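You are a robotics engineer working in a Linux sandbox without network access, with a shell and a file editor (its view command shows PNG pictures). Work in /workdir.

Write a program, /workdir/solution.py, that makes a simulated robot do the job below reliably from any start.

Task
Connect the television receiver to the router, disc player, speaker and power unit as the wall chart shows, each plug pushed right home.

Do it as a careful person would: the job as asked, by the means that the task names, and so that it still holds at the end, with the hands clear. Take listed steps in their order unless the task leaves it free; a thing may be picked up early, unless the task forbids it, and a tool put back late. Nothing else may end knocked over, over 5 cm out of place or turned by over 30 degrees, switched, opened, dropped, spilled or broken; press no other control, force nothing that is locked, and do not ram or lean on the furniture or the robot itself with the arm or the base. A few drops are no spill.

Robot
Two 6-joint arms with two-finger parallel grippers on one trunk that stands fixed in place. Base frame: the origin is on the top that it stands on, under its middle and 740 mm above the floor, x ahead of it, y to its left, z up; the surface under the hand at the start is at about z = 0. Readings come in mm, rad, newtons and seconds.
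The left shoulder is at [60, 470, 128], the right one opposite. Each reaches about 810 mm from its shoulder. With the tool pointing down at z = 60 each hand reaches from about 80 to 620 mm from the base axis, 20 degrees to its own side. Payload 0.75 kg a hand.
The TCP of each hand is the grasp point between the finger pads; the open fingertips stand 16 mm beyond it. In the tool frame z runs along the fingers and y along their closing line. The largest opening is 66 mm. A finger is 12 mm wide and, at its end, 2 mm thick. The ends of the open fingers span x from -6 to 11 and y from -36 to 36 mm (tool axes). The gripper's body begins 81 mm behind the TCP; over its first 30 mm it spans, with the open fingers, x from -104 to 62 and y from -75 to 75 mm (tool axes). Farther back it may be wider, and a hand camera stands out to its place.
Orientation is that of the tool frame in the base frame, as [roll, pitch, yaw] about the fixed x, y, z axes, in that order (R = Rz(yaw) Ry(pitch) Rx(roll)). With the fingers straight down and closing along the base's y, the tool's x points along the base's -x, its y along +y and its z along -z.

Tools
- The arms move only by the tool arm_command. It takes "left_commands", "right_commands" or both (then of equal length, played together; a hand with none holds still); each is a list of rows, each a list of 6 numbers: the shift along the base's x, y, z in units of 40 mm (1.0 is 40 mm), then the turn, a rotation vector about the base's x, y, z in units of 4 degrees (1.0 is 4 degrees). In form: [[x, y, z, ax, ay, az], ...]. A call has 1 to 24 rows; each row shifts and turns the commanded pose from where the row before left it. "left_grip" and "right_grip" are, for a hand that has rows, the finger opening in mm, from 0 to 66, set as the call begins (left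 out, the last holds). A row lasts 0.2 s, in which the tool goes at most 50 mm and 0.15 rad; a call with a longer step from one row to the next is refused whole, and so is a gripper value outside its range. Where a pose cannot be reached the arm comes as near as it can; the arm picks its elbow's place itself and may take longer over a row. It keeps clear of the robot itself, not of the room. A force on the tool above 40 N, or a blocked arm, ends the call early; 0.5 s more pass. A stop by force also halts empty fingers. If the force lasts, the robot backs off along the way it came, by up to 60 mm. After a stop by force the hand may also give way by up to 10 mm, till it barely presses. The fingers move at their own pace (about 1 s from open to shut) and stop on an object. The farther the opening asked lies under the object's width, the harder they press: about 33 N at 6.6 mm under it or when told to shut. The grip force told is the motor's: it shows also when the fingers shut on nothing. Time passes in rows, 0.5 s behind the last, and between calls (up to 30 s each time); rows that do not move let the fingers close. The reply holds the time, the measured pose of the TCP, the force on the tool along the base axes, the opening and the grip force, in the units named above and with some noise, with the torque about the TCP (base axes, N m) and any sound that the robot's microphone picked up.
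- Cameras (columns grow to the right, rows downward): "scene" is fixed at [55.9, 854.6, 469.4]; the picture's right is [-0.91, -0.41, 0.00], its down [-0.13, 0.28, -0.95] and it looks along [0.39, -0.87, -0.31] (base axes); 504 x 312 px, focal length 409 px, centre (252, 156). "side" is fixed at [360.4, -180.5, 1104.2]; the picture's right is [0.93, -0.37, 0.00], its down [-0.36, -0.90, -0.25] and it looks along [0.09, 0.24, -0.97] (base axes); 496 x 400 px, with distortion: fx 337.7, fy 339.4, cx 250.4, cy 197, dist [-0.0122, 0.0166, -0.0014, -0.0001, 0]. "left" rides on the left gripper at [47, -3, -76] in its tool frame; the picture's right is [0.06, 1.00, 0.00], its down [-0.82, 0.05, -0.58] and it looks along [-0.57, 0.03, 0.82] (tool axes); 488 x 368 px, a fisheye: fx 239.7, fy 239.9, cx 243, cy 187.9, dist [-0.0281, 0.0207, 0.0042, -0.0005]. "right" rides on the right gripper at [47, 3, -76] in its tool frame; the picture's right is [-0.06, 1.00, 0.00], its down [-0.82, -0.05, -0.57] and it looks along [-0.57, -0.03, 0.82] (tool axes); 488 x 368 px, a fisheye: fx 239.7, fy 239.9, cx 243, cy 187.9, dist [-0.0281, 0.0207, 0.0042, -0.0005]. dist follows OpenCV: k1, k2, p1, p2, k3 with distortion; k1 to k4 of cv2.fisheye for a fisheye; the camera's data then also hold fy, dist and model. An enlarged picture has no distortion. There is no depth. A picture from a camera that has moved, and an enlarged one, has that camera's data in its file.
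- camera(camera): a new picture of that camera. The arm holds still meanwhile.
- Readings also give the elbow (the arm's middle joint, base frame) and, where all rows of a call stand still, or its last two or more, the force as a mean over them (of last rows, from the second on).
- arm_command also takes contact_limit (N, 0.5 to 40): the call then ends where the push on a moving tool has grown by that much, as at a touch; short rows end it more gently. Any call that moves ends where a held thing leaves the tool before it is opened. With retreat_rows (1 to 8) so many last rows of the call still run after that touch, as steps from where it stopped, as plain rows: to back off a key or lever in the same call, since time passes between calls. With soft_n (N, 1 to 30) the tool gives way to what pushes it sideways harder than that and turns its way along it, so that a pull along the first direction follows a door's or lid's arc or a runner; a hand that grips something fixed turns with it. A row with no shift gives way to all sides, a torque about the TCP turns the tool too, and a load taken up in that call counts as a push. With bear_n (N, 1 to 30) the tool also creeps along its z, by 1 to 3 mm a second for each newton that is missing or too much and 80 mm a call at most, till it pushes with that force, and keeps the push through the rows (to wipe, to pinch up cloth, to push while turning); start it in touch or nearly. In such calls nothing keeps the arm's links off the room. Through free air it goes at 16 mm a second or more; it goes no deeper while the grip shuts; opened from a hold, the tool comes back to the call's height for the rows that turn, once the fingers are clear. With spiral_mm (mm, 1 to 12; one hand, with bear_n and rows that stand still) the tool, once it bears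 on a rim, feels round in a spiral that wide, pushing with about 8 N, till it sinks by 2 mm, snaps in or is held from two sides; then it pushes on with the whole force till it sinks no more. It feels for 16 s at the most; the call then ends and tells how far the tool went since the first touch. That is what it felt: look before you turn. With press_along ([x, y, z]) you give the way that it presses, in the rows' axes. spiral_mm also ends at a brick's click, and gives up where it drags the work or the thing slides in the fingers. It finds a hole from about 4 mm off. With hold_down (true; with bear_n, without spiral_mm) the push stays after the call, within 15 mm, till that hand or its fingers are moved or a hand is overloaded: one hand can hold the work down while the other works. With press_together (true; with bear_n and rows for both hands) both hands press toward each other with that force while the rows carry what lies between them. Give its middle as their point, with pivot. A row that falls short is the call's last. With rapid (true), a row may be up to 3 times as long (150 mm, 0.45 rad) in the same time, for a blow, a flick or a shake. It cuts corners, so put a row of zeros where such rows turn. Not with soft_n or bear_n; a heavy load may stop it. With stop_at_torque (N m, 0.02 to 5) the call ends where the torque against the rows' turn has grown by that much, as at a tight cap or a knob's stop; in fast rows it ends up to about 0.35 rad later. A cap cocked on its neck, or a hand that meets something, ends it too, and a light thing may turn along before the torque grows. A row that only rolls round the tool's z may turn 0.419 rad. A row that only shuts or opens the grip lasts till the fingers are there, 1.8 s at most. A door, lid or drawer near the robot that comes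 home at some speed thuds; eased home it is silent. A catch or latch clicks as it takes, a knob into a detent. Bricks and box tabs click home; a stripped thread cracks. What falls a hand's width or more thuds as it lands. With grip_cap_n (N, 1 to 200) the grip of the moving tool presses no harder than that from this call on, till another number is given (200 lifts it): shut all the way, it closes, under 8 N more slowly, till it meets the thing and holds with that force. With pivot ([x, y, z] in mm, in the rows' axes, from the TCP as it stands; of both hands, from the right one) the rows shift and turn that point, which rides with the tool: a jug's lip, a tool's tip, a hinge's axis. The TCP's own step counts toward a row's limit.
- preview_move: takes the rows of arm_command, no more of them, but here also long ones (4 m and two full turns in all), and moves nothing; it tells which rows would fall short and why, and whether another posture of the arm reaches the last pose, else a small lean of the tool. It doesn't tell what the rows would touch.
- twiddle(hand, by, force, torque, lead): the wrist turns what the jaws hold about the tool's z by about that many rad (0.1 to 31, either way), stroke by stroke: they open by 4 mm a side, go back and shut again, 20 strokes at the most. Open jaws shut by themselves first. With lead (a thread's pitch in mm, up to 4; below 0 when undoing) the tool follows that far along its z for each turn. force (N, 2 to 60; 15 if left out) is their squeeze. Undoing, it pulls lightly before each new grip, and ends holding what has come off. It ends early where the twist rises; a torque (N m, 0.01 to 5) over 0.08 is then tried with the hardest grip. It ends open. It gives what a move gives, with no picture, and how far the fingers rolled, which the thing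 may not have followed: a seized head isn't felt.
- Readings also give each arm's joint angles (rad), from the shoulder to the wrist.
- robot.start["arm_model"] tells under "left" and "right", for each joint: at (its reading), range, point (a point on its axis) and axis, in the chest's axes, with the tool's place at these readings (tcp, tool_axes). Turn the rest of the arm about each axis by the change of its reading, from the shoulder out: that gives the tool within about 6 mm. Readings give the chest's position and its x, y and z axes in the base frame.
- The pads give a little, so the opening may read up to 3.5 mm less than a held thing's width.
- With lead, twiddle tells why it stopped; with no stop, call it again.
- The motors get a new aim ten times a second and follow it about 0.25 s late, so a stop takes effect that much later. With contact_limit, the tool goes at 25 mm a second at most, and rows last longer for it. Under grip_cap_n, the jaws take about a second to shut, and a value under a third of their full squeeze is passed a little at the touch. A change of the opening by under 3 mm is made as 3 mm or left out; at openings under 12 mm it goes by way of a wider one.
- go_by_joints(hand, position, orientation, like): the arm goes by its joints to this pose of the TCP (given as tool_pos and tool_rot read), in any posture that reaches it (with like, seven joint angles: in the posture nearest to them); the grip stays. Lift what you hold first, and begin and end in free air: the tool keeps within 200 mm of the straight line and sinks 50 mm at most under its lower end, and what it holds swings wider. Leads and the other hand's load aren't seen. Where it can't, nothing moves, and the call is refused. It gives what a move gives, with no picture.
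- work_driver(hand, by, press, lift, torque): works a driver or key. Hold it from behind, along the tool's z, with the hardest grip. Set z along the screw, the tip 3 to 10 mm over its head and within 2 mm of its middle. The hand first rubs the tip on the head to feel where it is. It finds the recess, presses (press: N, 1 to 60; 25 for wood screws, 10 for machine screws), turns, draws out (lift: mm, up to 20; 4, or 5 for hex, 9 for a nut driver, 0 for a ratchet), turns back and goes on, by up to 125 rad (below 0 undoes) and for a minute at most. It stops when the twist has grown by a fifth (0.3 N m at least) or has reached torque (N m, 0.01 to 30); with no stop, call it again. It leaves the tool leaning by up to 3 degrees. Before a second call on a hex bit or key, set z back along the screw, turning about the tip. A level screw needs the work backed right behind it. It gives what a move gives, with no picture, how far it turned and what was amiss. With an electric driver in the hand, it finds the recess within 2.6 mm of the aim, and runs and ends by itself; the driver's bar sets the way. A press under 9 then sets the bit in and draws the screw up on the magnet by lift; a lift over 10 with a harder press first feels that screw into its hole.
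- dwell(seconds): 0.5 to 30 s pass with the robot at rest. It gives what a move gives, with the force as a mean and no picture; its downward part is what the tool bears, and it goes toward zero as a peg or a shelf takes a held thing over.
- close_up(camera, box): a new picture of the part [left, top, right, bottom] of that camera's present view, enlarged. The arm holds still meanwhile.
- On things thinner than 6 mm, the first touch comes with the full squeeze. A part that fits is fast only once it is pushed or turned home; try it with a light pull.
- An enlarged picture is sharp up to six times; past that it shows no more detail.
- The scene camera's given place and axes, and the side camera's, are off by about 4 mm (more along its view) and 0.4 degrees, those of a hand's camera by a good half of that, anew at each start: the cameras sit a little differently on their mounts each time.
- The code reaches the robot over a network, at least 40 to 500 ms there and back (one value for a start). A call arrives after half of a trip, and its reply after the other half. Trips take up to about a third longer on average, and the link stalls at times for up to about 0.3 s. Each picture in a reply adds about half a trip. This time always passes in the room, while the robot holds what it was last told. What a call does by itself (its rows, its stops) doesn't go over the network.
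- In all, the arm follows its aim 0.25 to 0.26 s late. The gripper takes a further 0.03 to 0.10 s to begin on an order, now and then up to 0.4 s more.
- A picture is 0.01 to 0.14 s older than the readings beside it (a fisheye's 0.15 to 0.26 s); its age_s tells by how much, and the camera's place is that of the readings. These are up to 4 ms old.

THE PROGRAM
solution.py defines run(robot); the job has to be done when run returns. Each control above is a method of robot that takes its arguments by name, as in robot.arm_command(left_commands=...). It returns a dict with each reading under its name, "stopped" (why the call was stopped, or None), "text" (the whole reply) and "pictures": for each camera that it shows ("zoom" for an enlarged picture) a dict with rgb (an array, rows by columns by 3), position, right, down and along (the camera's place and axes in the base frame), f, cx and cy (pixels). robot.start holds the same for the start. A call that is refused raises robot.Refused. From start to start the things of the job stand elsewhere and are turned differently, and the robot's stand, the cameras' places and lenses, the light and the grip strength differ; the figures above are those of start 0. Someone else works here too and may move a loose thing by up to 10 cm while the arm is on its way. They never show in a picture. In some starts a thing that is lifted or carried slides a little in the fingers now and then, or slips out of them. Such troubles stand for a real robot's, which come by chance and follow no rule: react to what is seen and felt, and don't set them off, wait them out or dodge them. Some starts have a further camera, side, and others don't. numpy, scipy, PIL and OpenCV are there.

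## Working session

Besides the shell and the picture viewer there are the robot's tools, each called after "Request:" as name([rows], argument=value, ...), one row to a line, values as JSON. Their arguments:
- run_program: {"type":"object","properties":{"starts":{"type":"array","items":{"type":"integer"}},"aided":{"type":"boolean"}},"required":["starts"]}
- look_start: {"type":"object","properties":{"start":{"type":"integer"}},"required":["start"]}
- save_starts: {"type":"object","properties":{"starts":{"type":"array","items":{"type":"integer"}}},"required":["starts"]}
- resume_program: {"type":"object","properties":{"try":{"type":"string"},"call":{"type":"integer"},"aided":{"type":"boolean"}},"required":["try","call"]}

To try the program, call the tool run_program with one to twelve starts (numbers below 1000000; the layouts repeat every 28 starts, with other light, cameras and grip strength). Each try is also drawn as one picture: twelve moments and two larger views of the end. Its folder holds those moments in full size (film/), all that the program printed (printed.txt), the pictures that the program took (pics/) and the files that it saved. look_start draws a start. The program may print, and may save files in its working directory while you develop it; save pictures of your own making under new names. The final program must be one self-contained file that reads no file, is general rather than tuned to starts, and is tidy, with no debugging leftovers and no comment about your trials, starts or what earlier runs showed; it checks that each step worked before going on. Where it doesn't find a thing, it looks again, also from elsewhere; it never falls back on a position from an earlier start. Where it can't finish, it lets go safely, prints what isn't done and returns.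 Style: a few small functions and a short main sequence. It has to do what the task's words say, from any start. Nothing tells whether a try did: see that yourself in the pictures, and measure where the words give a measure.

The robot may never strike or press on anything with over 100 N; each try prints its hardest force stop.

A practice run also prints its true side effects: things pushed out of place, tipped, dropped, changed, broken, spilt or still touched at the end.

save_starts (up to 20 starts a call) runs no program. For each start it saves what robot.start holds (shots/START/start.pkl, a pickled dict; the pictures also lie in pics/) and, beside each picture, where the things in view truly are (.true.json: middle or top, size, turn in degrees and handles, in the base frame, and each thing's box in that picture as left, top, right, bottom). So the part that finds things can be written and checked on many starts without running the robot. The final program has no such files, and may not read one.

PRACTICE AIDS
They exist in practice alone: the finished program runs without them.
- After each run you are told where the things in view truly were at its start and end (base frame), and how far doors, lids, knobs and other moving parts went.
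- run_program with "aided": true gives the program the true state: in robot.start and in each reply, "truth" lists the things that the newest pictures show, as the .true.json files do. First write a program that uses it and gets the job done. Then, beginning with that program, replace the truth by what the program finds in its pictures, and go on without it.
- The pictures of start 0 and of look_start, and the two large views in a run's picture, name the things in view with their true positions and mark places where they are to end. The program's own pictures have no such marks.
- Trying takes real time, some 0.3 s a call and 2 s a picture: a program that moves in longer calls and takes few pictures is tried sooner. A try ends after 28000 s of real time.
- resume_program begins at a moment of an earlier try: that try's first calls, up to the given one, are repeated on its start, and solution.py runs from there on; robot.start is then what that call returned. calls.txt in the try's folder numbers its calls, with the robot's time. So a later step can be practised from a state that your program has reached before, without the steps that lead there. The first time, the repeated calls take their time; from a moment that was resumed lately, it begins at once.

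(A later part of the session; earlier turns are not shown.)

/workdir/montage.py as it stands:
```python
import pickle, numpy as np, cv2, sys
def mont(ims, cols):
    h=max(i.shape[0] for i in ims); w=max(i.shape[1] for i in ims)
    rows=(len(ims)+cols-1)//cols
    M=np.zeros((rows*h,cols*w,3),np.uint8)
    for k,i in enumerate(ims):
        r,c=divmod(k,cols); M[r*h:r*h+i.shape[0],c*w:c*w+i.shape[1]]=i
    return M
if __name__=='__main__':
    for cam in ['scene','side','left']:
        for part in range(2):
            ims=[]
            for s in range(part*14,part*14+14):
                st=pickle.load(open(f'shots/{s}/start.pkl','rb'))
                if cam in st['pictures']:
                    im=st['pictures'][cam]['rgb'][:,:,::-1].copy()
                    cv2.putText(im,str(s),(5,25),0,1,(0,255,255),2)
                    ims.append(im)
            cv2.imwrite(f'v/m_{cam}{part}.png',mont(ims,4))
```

View /workdir/v/m_scene0.png

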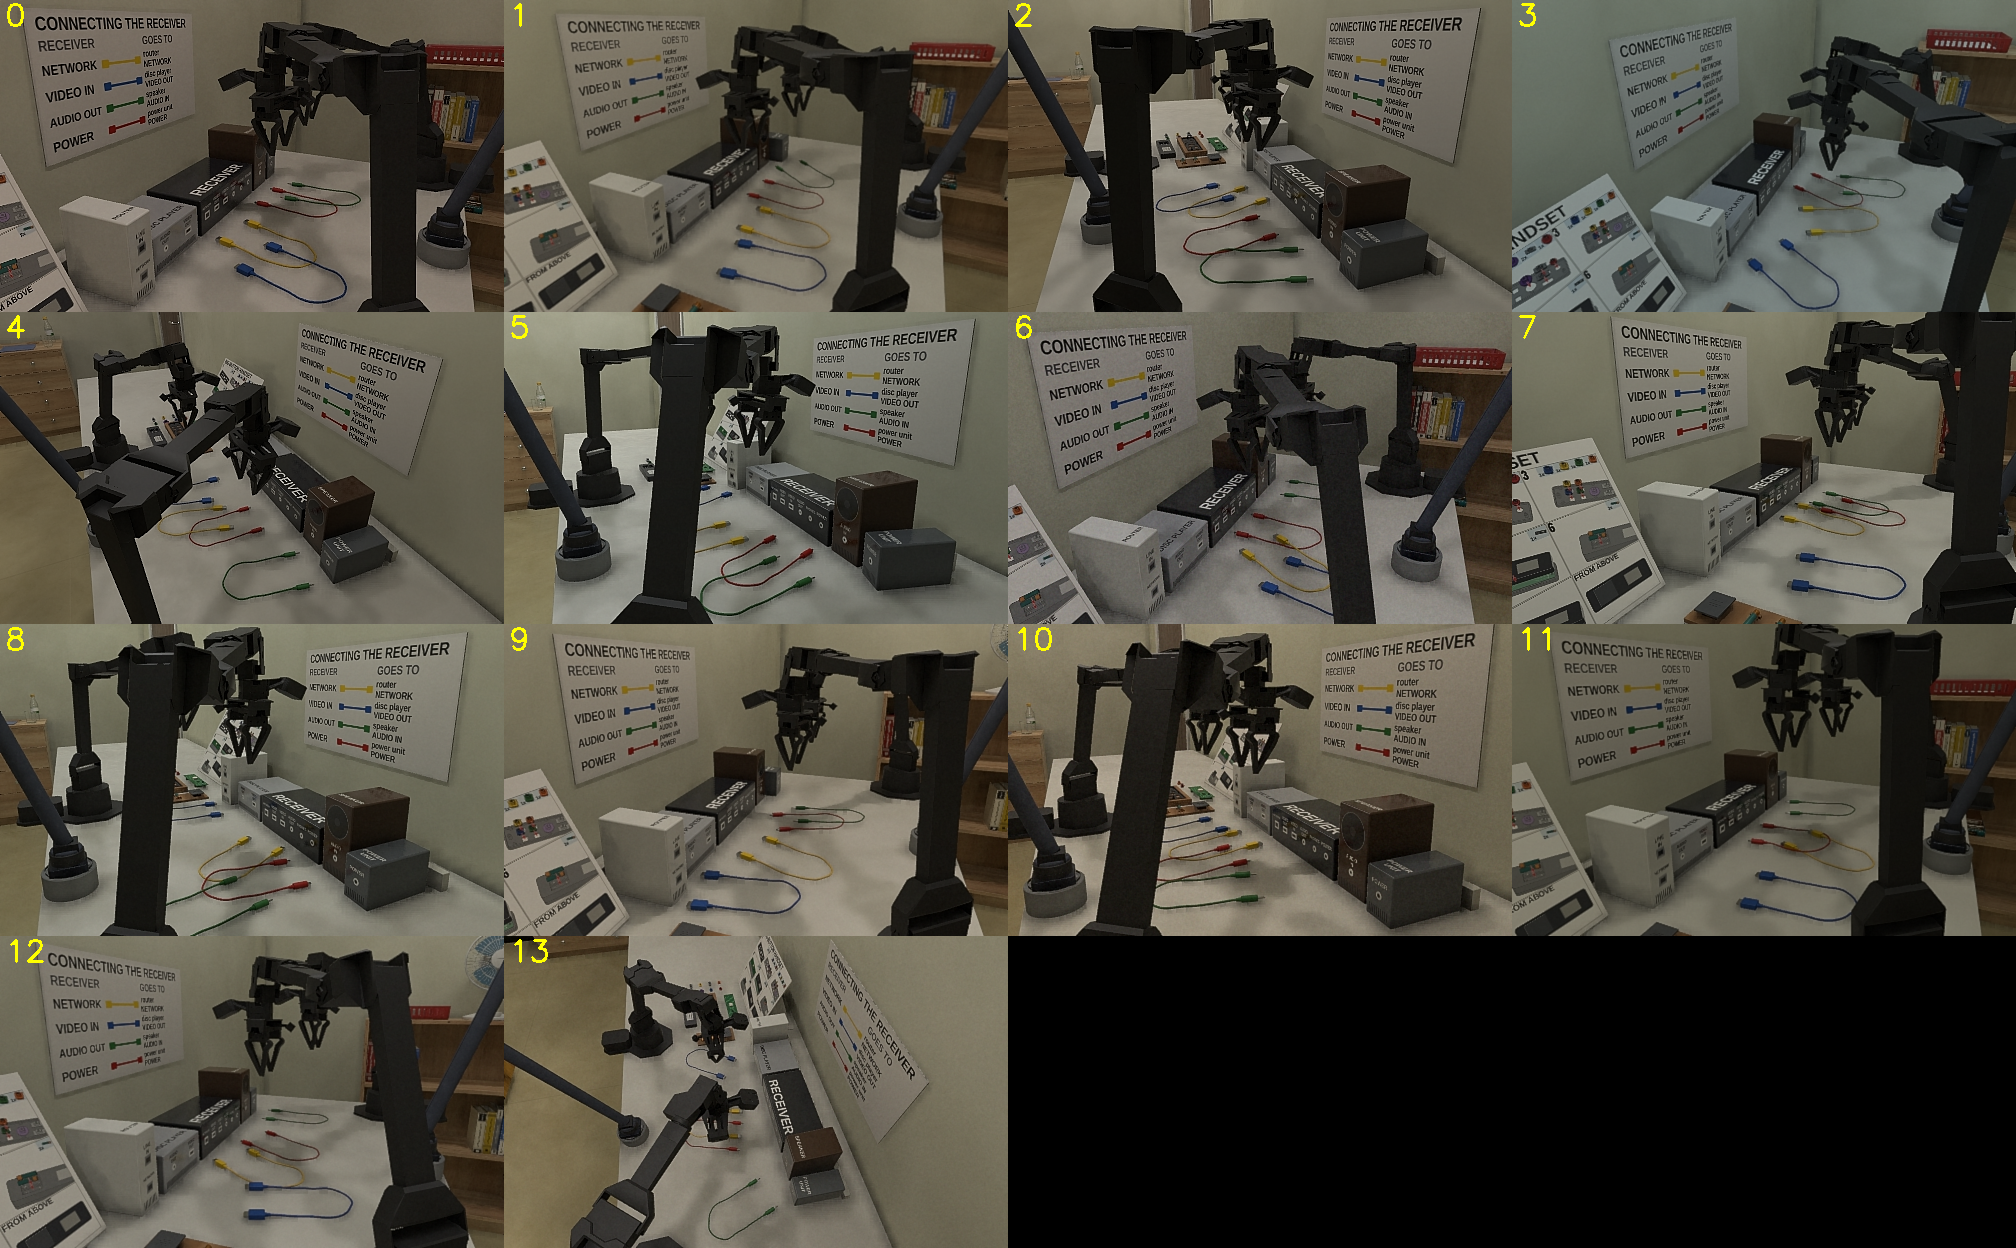

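View /workdir/v/m_side1.png

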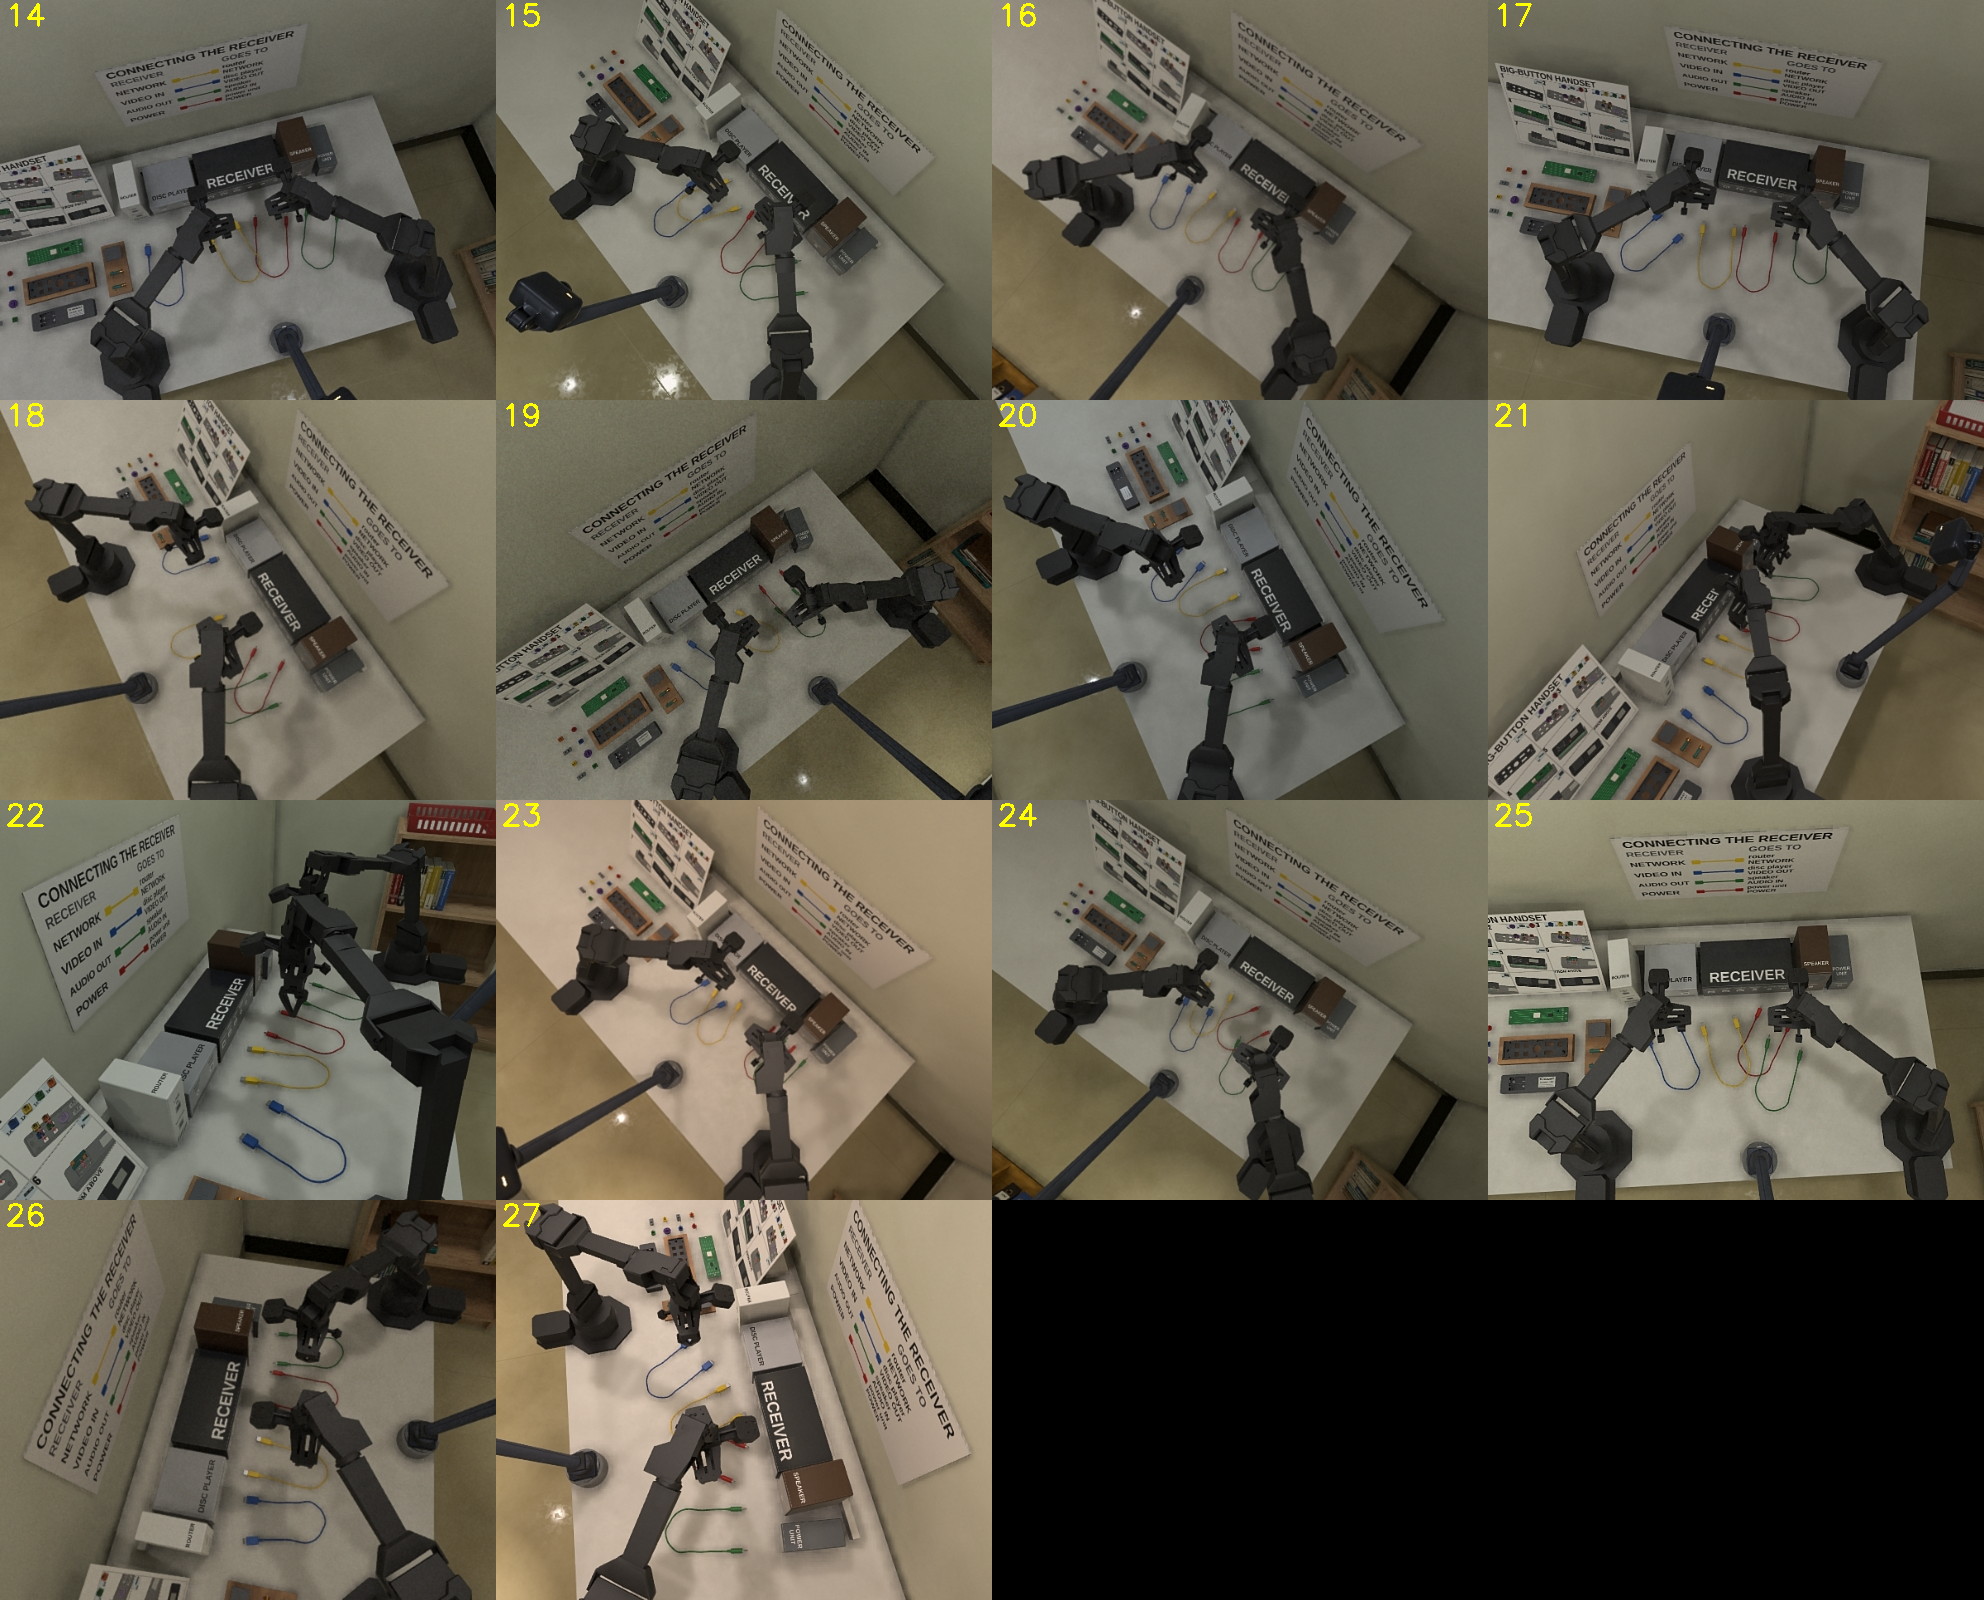

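```bash
cd /workdir; cat > solution.py <<'EOF'
import numpy as np, pickle
from scipy.spatial.transform import Rotation as Rot

def pose(r,h):
    return np.array(r[h+'_tool_pos']), Rot.from_euler('xyz', r[h+'_tool_rot']).as_matrix()
def tool_R(yaw,lean):
    # lean>0: fingers point forward (+x)
    R0=np.diag([1.,-1,-1])
    return Rot.from_euler('z',yaw,degrees=True).as_matrix()@Rot.from_euler('y',-lean,degrees=True).as_matrix()@R0
def run(robot):
    st=robot.start
    for h in ['left','right']:
        p,R=pose(st,h)
        for y in ([0,100,240,380] if h=='left' else [0,-100,-200,-400]):
          for x in (430,490):
            for yaw,lean in [(0,0),(0,30),(0,60),(0,80),(180,0),(180,-30),(180,-60)]:
                R1=tool_R(yaw,lean)
                d=(np.array([x,y,45])-p)/40
                rv=np.degrees(Rot.from_matrix(R1@R.T).as_rotvec())/4
                r=robot.preview_move(**{h+'_commands':[list(d)+list(rv)]})
                print(h,x,y,yaw,lean,r['text'].replace('\n',' ')[:300])
EOF
```

```text
(no output)
```

Request:
run_program(starts=[0])

```text
start 0: the program ran to its end; ended at 6 s after 112 calls; force stops 0; side effects: none; picture: runs/004_start0/film.png
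truly, at the start (base frame, mm): network lead middle [310.0, 122.0, 3.0]; network plug middle [434.0, 150.0, 7.0], turned -102.0 degrees; network plug middle [413.0, 48.0, 7.0], turned -102.0 degrees; video lead middle [229.0, 203.0, 4.0]; video plug middle [350.0, 227.0, 6.0], turned -104.0 degrees; video plug middle [330.0, 125.0, 6.0], turned -104.0 degrees; audio lead middle [277.0, -200.0, 4.0]; audio plug middle [385.0, -133.0, 6.0], turned -84.0 degrees; audio plug middle [400.0, -237.0, 6.0], turned -83.0 degrees; power lead middle [322.0, -117.0, 3.0]; power plug middle [438.0, -68.0, 7.0], turned -92.0 degrees; power plug middle [434.0, -172.0, 7.0], turned -92.0 degrees; speaker middle [574.0, -192.0, 85.0], turned -90.0 degrees; receiver middle [574.0, 5.0, 45.0], turned -90.0 degrees; disc player middle [574.0, 238.0, 43.0], turned -90.0 degrees; power unit middle [574.0, -282.0, 45.0], turned -90.0 degrees
truly, at the end (base frame, mm): network lead middle [310.0, 122.0, 3.0]; network plug middle [434.0, 150.0, 7.0], turned -102.0 degrees; network plug middle [413.0, 48.0, 7.0], turned -102.0 degrees; video lead middle [229.0, 203.0, 4.0]; video plug middle [350.0, 227.0, 6.0], turned -104.0 degrees; video plug middle [330.0, 125.0, 6.0], turned -104.0 degrees; audio lead middle [277.0, -200.0, 4.0]; audio plug middle [385.0, -133.0, 6.0], turned -84.0 degrees; audio plug middle [400.0, -237.0, 6.0], turned -83.0 degrees; power lead middle [322.0, -117.0, 3.0]; power plug middle [438.0, -68.0, 7.0], turned -92.0 degrees; power plug middle [434.0, -172.0, 7.0], turned -92.0 degrees; speaker middle [574.0, -192.0, 85.0], turned -90.0 degrees; receiver middle [574.0, 5.0, 45.0], turned -90.0 degrees; disc player middle [574.0, 238.0, 43.0], turned -90.0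 degrees; power unit middle [574.0, -282.0, 45.0], turned -90.0 degrees
ch
right 490 0 0 60 right hand would fall short: row 1 (row 1: joint 5 at its end (1 is at the shoulder); short by 185.0 mm and 2.094 rad; another posture of the arm reaches the last pose)
right 490 0 0 80 right hand would fall short: row 1 (row 1: joint 5 at its end (1 is at the shoulder); short by 222.0 mm and 2.531 rad; another posture of the arm reaches the last pose)
right 490 0 180 0 right hand would fall short: row 1 (row 1: the arm is stretched; short by 81.0 mm and 0.0 rad; no clear posture reaches the last pose from here; it does with the tool turned by [0.367, -0.367, 0.0] rad about the base axes)
right 490 0 180 -30 every row is in reach
right 490 0 180 -60 every row is in reach
right 430 -100 0 0 every row is in reach
right 430 -100 0 30 every row is in reach
right 430 -100 0 60 every row is in reach
right 430 -100 0 80 every row is in reach
right 430 -100 180 0 every row is in reach
right 430 -100 180 -30 every row is in reach
right 430 -100 180 -60 every row is in reach
right 490 -100 0 0 every row is in reach
right 490 -100 0 30 every row is in reach
right 490 -100 0 60 every row is in reach
right 490 -100 0 80 every row is in reach
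right 490 -100 180 0 every row is in reach
right 490 -100 180 -30 every row is in reach
right 490 -100 180 -60 every row is in reach
right 430 -200 0 0 every row is in reach
right 430 -200 0 30 every row is in reach
right 430 -200 0 60 every row is in reach
right 430 -200 0 80 every row is in reach
right 430 -200 180 0 every row is in reach
right 430 -200 180 -30 every row is in reach
right 430 -200 180 -60 every row is in reach
right 490 -200 0 0 every row is in reach
right 490 -200 0 30 every row is in reach
right 490 -200 0 60 every row is in reach
right 490 -200 0 80 every row is in reach
right 490 -200 180 0 every row is in reach
right 490 -200 180 -30 every row is in reach
right 490 -200 180 -60 every row is in reach
right 430 -400 0 0 every row is in reach
right 430 -400 0 30 every row is in reach
right 430 -400 0 60 every row is in reach
right 430 -400 0 80 every row is in reach
right 430 -400 180 0 every row is in reach
right 430 -400 180 -30 every row is in reach
right 430 -400 180 -60 every row is in reach
right 490 -400 0 0 every row is in reach
right 490 -400 0 30 every row is in reach
right 490 -400 0 60 every row is in reach
right 490 -400 0 80 every row is in reach
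right 490 -400 180 0 every row is in reach
right 490 -400 180 -30 every row is in reach
right 490 -400 180 -60 every row is in reach
```

```bash
cd /workdir; ls runs/004_start0 runs/004_start0/*/ | head -30; head -60 runs/004_start0/printed.txt | grep -v "every row" | grep " 180 " | cut -c1-200; cat > solution.py <<'EOF'
import numpy as np, pickle, time
from scipy.spatial.transform import Rotation as Rot

def pose(r,h):
    return np.array(r[h+'_tool_pos']), Rot.from_euler('xyz', r[h+'_tool_rot']).as_matrix()
def tool_R(yaw,lean):
    R0=np.diag([-1.,1,-1])
    return Rot.from_euler('z',yaw,degrees=True).as_matrix()@Rot.from_euler('y',-lean,degrees=True).as_matrix()@R0
class Arm:
    def __init__(s,robot,h):
        s.robot=robot;s.h=h;s.p,s.R=pose(robot.start,h)
    def go(s,p,R,**kw):
        d=np.array(p)-s.p; rv=Rot.from_matrix(R@s.R.T).as_rotvec()
        n=int(max(np.ceil(np.linalg.norm(d)/30),np.ceil(np.linalg.norm(rv)/0.1),1))
        rows=[list(d/n/40)+list(np.degrees(rv)/n/4)]*n
        t=time.time()
        r=s.robot.arm_command(**{s.h+'_commands':rows},**kw)
        s.p=np.array(p,float);s.R=R
        print('go',s.h,p,'->',r[s.h+'_tool_pos'],r[s.h+'_tool_rot'],r[s.h+'_ft_force'],r['stopped'],list(r.get('pictures',{})),time.time()-t)
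        return r
def run(robot):
    log=[]
    for h,ys in (('left',[90,240,362]),('right',[-60,-192,-282])):
        a=Arm(robot,h)
        for y in ys:
            r=a.go([410,y,100],tool_R(0,40))
            if y==ys[0]: print(r['text'], list(r))
            t=time.time()
            c=robot.camera(camera=h); print(time.time()-t)
            z=robot.close_up(camera=h,box=[143,80,343,230]); print(time.time()-t)
            if y==ys[0]: print(z['text'],{k:(v if k!='rgb' else v.shape) for k,v in z['pictures']['zoom'].items()})
            log+= [r,c,z]
        robot.close_up(camera='scene',box=[150,20,350,200])
        a.go([330,ys[-1],200],tool_R(0,20))
    pickle.dump(log,open('log.pkl','wb'))
EOF
```

```text
runs/004_start0:
calls.txt
film
film.png
pics
printed.txt
solution.py

runs/004_start0/film/:
00_0s.png
01_0s.png
02_0s.png
03_5s.png
04_5s.png
05_5s.png
06_5s.png
07_5s.png
08_5s.png
09_6s.png
10_6s.png
11_6s.png

runs/004_start0/pics/:
000_left.json
000_left.png
000_right.json
000_right.png
000_scene.json
000_scene.png
000_side.json
left 430 0 180 0 left hand would fall short: row 1 (row 1: joint 2 at its end (1 is at the shoulder); short by 6.0 mm and 0.0 rad; another posture of the arm reaches the last pose)
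left 490 0 180 0 left hand would fall short: row 1 (row 1: the arm is stretched; short by 75.0 mm and 0.0 rad; no clear posture reaches the last pose from here; it does with the tool turned by [-0.367
```

Request:
run_program(starts=[0], aided=true)

```text
start 0: the program ran to its end; ended at 15 s after 22 calls; force stops 0; side effects: none; picture: runs/005_start0/film.png
truly, at the start (base frame, mm): network lead middle [310.0, 122.0, 3.0]; network plug middle [434.0, 150.0, 7.0], turned -102.0 degrees; network plug middle [413.0, 48.0, 7.0], turned -102.0 degrees; video lead middle [229.0, 203.0, 4.0]; video plug middle [350.0, 227.0, 6.0], turned -104.0 degrees; video plug middle [330.0, 125.0, 6.0], turned -104.0 degrees; audio lead middle [277.0, -200.0, 4.0]; audio plug middle [385.0, -133.0, 6.0], turned -84.0 degrees; audio plug middle [400.0, -237.0, 6.0], turned -83.0 degrees; power lead middle [322.0, -117.0, 3.0]; power plug middle [438.0, -68.0, 7.0], turned -92.0 degrees; power plug middle [434.0, -172.0, 7.0], turned -92.0 degrees; speaker middle [574.0, -192.0, 85.0], turned -90.0 degrees; receiver middle [574.0, 5.0, 45.0], turned -90.0 degrees; disc player middle [574.0, 238.0, 43.0], turned -90.0 degrees; power unit middle [574.0, -282.0, 45.0], turned -90.0 degrees
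truly, at the end (base frame, mm): network lead middle [310.0, 122.0, 3.0]; network plug middle [434.0, 150.0, 7.0], turned -102.0 degrees; network plug middle [413.0, 48.0, 7.0], turned -102.0 degrees; video lead middle [229.0, 203.0, 4.0]; video plug middle [350.0, 227.0, 6.0], turned -104.0 degrees; video plug middle [330.0, 125.0, 6.0], turned -104.0 degrees; audio lead middle [277.0, -200.0, 4.0]; audio plug middle [385.0, -133.0, 6.0], turned -84.0 degrees; audio plug middle [400.0, -237.0, 6.0], turned -83.0 degrees; power lead middle [322.0, -117.0, 3.0]; power plug middle [438.0, -68.0, 7.0], turned -92.0 degrees; power plug middle [434.0, -172.0, 7.0], turned -92.0 degrees; copper-ended battery middle [340.0, 475.0, 13.0], turned -90.0 degrees; copper-ended battery middle [295.0, 475.0, 13.0], turned -90.0 degrees; battery lid middle [405.0, 475.0, 18.0], turned -90.0 degrees; battery rest middle [355.0, 475.0, 9.0], turned -90.0 degrees
, 488, 3)}
go left [410, 240, 100] -> [409.9, 239.5, 97.7] [3.138, 0.695, 3.133] [3.9, -4.7, -1.9] None [] 0.4116630554199219
0.35323309898376465
0.6930716037750244
go left [410, 362, 100] -> [409.3, 363.1, 101.1] [3.141, 0.695, 3.131] [5.7, -2.0, -0.8] None [] 0.3466305732727051
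0.3863334655761719
0.7444169521331787
go left [330, 362, 200] -> [328.6, 364.7, 197.5] [-3.138, 0.342, 3.14] [-0.5, 0.7, -3.4] None [] 0.342207670211792
go right [410, -60, 100] -> [408.9, -62.0, 103.5] [3.129, 0.698, 3.136] [1.0, 0.1, 2.3] None [] 0.44334936141967773
t: 9.7
left_tool_pos: [327.8, 364.4, 199.0]
left_tool_rot: [-3.138, 0.339, 3.14]
left_ft_force: [0.7, -0.1, -3.1]
left_wrist_torque: [-0.06, -0.21, -0.04]
left_opening: 66.0
left_grasp_force: 0.1
left_joint angles: [0.478, -0.428, 0.0, 2.128, -0.164, 1.143, 0.52]
left_elbow: [-2.0, 502.1, 425.9]
right_tool_pos: [408.9, -62.0, 103.5]
right_tool_rot: [3.129, 0.698, 3.136]
right_ft_force: [1.0, 0.1, 2.3]
right_wrist_torque: [-0.08, 0.06, -0.12]
right_opening: 66.0
right_grasp_force: 0.0
right_joint angles: [1.073, 0.454, 0.0, 1.51, -0.761, 0.946, 1.461]
right_elbow: [148.1, -307.0, 372.2]
right joints allow a turn about the tool's z of: [1.571, -4.538]
chest position: [0.0, 0.2, 128.0]
chest axes: [[1.0, 0.0, 0.0], [0.0, 1.0, 0.0], [0.0, 0.0, 1.0]] ['stopped', 'text', 't', 'left_tool_pos', 'left_tool_rot', 'left_ft_force', 'left_wrist_torque', 'left_opening', 'left_grasp_force', 'left_joint angles', 'left_elbow', 'right_tool_pos', 'right_tool_rot', 'right_ft_force', 'right_wrist_torque', 'right_opening', 'right_grasp_force', 'right_joint angles', 'right_elbow', "right joints allow a turn about the tool's z of", 'chest position', 'chest axes', 'truth', 'pictures']
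0.3859720230102539
0.7420401573181152
2.11 times; it has an f, cx and cy of its own {'position': array([324.4, -59.8, 130.3]), 'right': array([0.0408, 0.9982, 0.0448]), 'down': array([ 0.2522, -0.0537,  0.9662]), 'along': array([ 0.9668, -0.0281, -0.2539]), 'f': 504.6, 'cx': 243.8, 'cy': 327.5, 'age_s': 0.221, 'rgb': (488, 488, 3)}
go right [410, -192, 100] -> [409.1, -193.5, 96.2] [-3.135, 0.693, -3.134] [3.7, 5.6, -2.2] None [] 0.3357522487640381
0.3715834617614746
0.717639684677124
go right [410, -282, 100] -> [409.7, -284.0, 103.9] [-3.136, 0.696, -3.131] [5.3, 4.1, -1.2] None [] 0.26366496086120605
0.33191728591918945
0.6372671127319336
go right [330, -282, 200] -> [328.6, -284.2, 196.1] [-3.135, 0.344, -3.135] [0.8, 0.2, -3.9] None [] 0.36095452308654785
```

```bash
cd /workdir; ls runs/005_start0 runs/005_start0/pics; cat runs/005_start0/calls.txt | head -30; python3 -c "
import glob,cv2
from montage import mont
fs=sorted(f for f in glob.glob('runs/005_start0/pics/*.png') if '000_' not in f)
print(fs)
cv2.imwrite('v/a.png',mont([cv2.imread(f) for f in fs],4))
"
```

```text
runs/005_start0:
calls.txt
film
film.png
log.pkl
pics
printed.txt
solution.py

runs/005_start0/pics:
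000_left.json
000_left.png
000_right.json
000_right.png
000_scene.json
000_scene.png
000_side.json
000_side.png
002_left.json
002_left.png
003_zoom.json
003_zoom.png
005_left.json
005_left.png
006_zoom.json
006_zoom.png
009_left.json
009_left.png
010_zoom.json
010_zoom.png
011_zoom.json
011_zoom.png
014_right.json
014_right.png
015_zoom.json
015_zoom.png
018_right.json
018_right.png
019_zoom.json
019_zoom.png
021_right.json
021_right.png
022_zoom.json
022_zoom.png
023_zoom.json
023_zoom.png
1 2.1 s arm_command
2 2.2 s camera
3 2.3 s close_up
4 3.9 s arm_command
5 3.9 s camera
6 4.0 s close_up
7 5.7 s arm_command
8 5.8 s camera
9 5.8 s close_up
10 5.9 s close_up
11 7.5 s arm_command
12 9.7 s arm_command
13 9.7 s camera
14 9.8 s close_up
15 11.4 s arm_command
16 11.4 s camera
17 11.5 s close_up
18 12.7 s arm_command
19 12.8 s camera
20 12.8 s close_up
21 12.9 s close_up
22 14.5 s arm_command
['runs/005_start0/pics/002_left.png', 'runs/005_start0/pics/003_zoom.png', 'runs/005_start0/pics/005_left.png', 'runs/005_start0/pics/006_zoom.png', 'runs/005_start0/pics/009_left.png', 'runs/005_start0/pics/010_zoom.png', 'runs/005_start0/pics/011_zoom.png', 'runs/005_start0/pics/014_right.png', 'runs/005_start0/pics/015_zoom.png', 'runs/005_start0/pics/018_right.png', 'runs/005_start0/pics/019_zoom.png', 'runs/005_start0/pics/021_right.png', 'runs/005_start0/pics/022_zoom.png', 'runs/005_start0/pics/023_zoom.png']
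```

View /workdir/v/a.png

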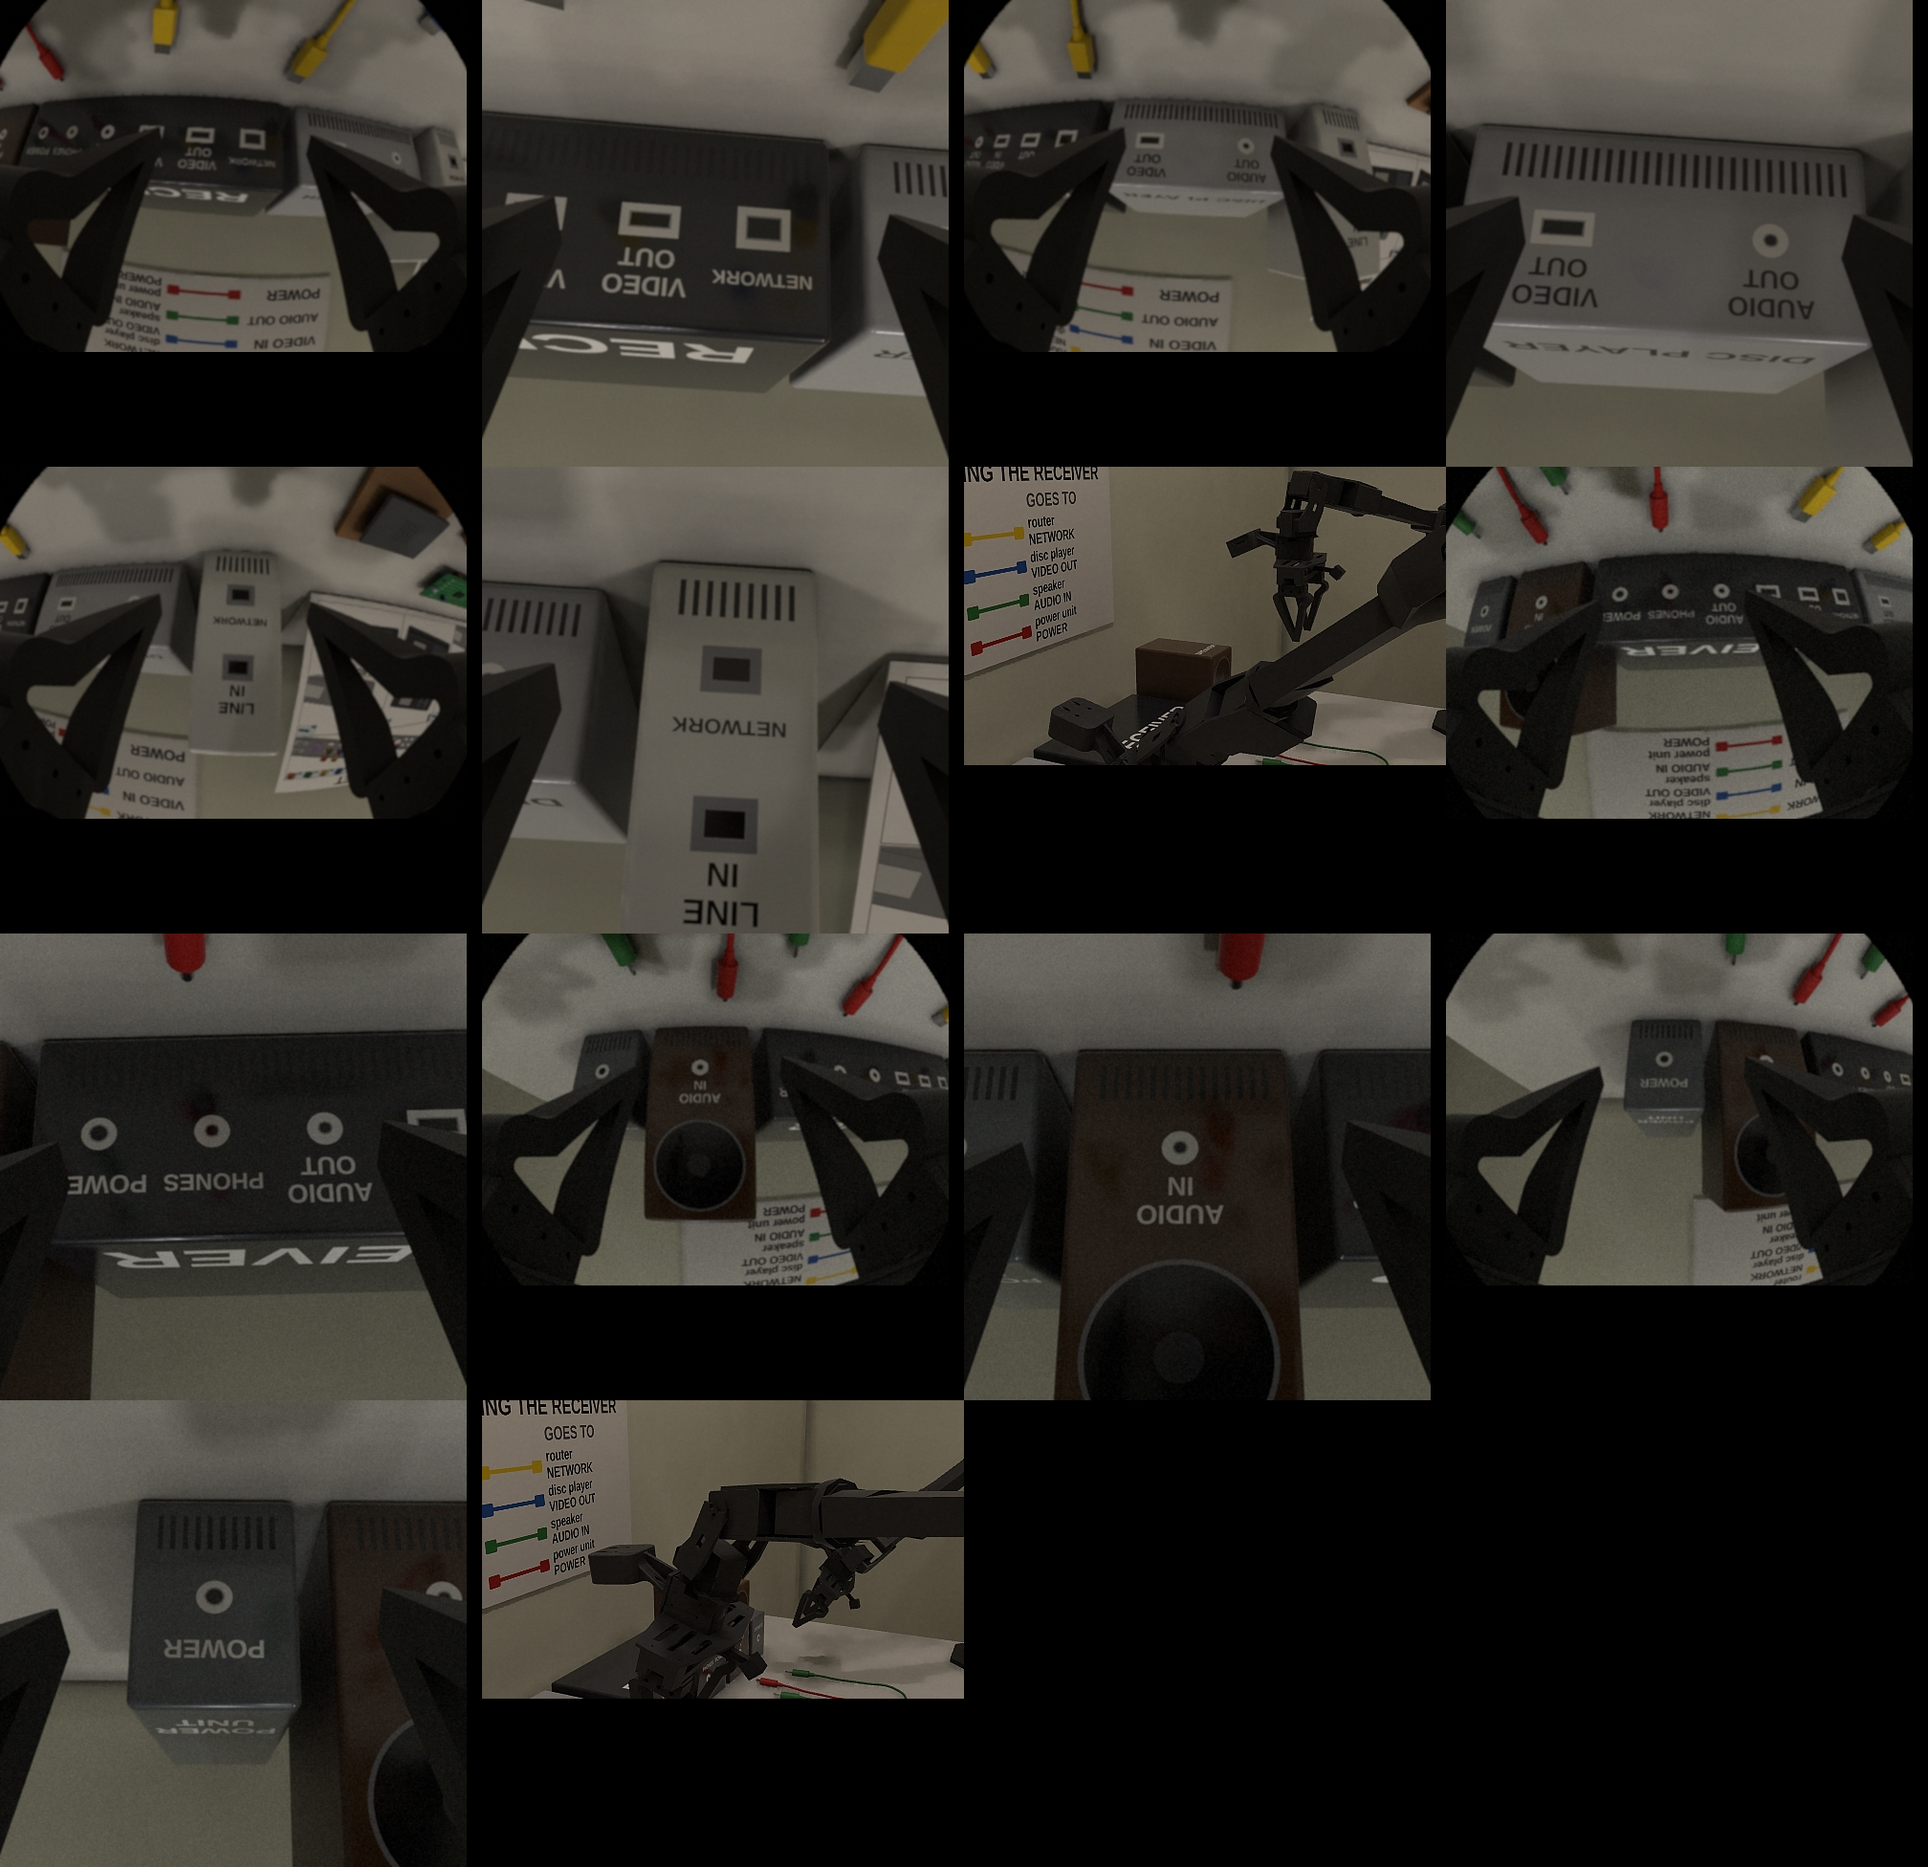

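```bash
cd /workdir; cat > solution.py <<'EOF'
import numpy as np, pickle, time
from scipy.spatial.transform import Rotation as Rot

def pose(r,h):
    return np.array(r[h+'_tool_pos']), Rot.from_euler('xyz', r[h+'_tool_rot']).as_matrix()
def tool_R(yaw,lean):
    R0=np.diag([-1.,1,-1])
    return Rot.from_euler('z',yaw,degrees=True).as_matrix()@Rot.from_euler('y',-lean,degrees=True).as_matrix()@R0
class Arm:
    def __init__(s,robot,h):
        s.robot=robot;s.h=h;s.p,s.R=pose(robot.start,h)
    def go(s,p,R,**kw):
        d=np.array(p)-s.p; rv=Rot.from_matrix(R@s.R.T).as_rotvec()
        n=int(max(np.ceil(np.linalg.norm(d)/30),np.ceil(np.linalg.norm(rv)/0.1),1))
        rows=[list(d/n/40)+list(np.degrees(rv)/n/4)]*n+[[0]*6]*2
        r=s.robot.arm_command(**{s.h+'_commands':rows},**kw)
        s.p=np.array(p,float);s.R=R
        return r
def run(robot):
    log=[]
    tr=robot.start['truth']
    tr=tr['things'] if isinstance(tr,dict) else tr
    d=[t for t in tr if t['name']=='disc player'][0]['centre']
    x0,y0=d[0]-75,d[1]-233
    for h,ys in (('left',[70,233,360]),('right',[-70,-197,-287])):
        a=Arm(robot,h)
        for y in ys:
            r=a.go([x0-100,y0+y,150],tool_R(0,28))
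            c=robot.camera(camera=h)
            z=robot.close_up(camera=h,box=[143,10,343,210])
            log+= [r,c,z]
        r=a.go([x0-200,y0+ys[1],200],tool_R(0,0))
        log+=[r,robot.camera(camera=h)]
    pickle.dump(log,open('log.pkl','wb'))
EOF
```

```text
(no output)
```

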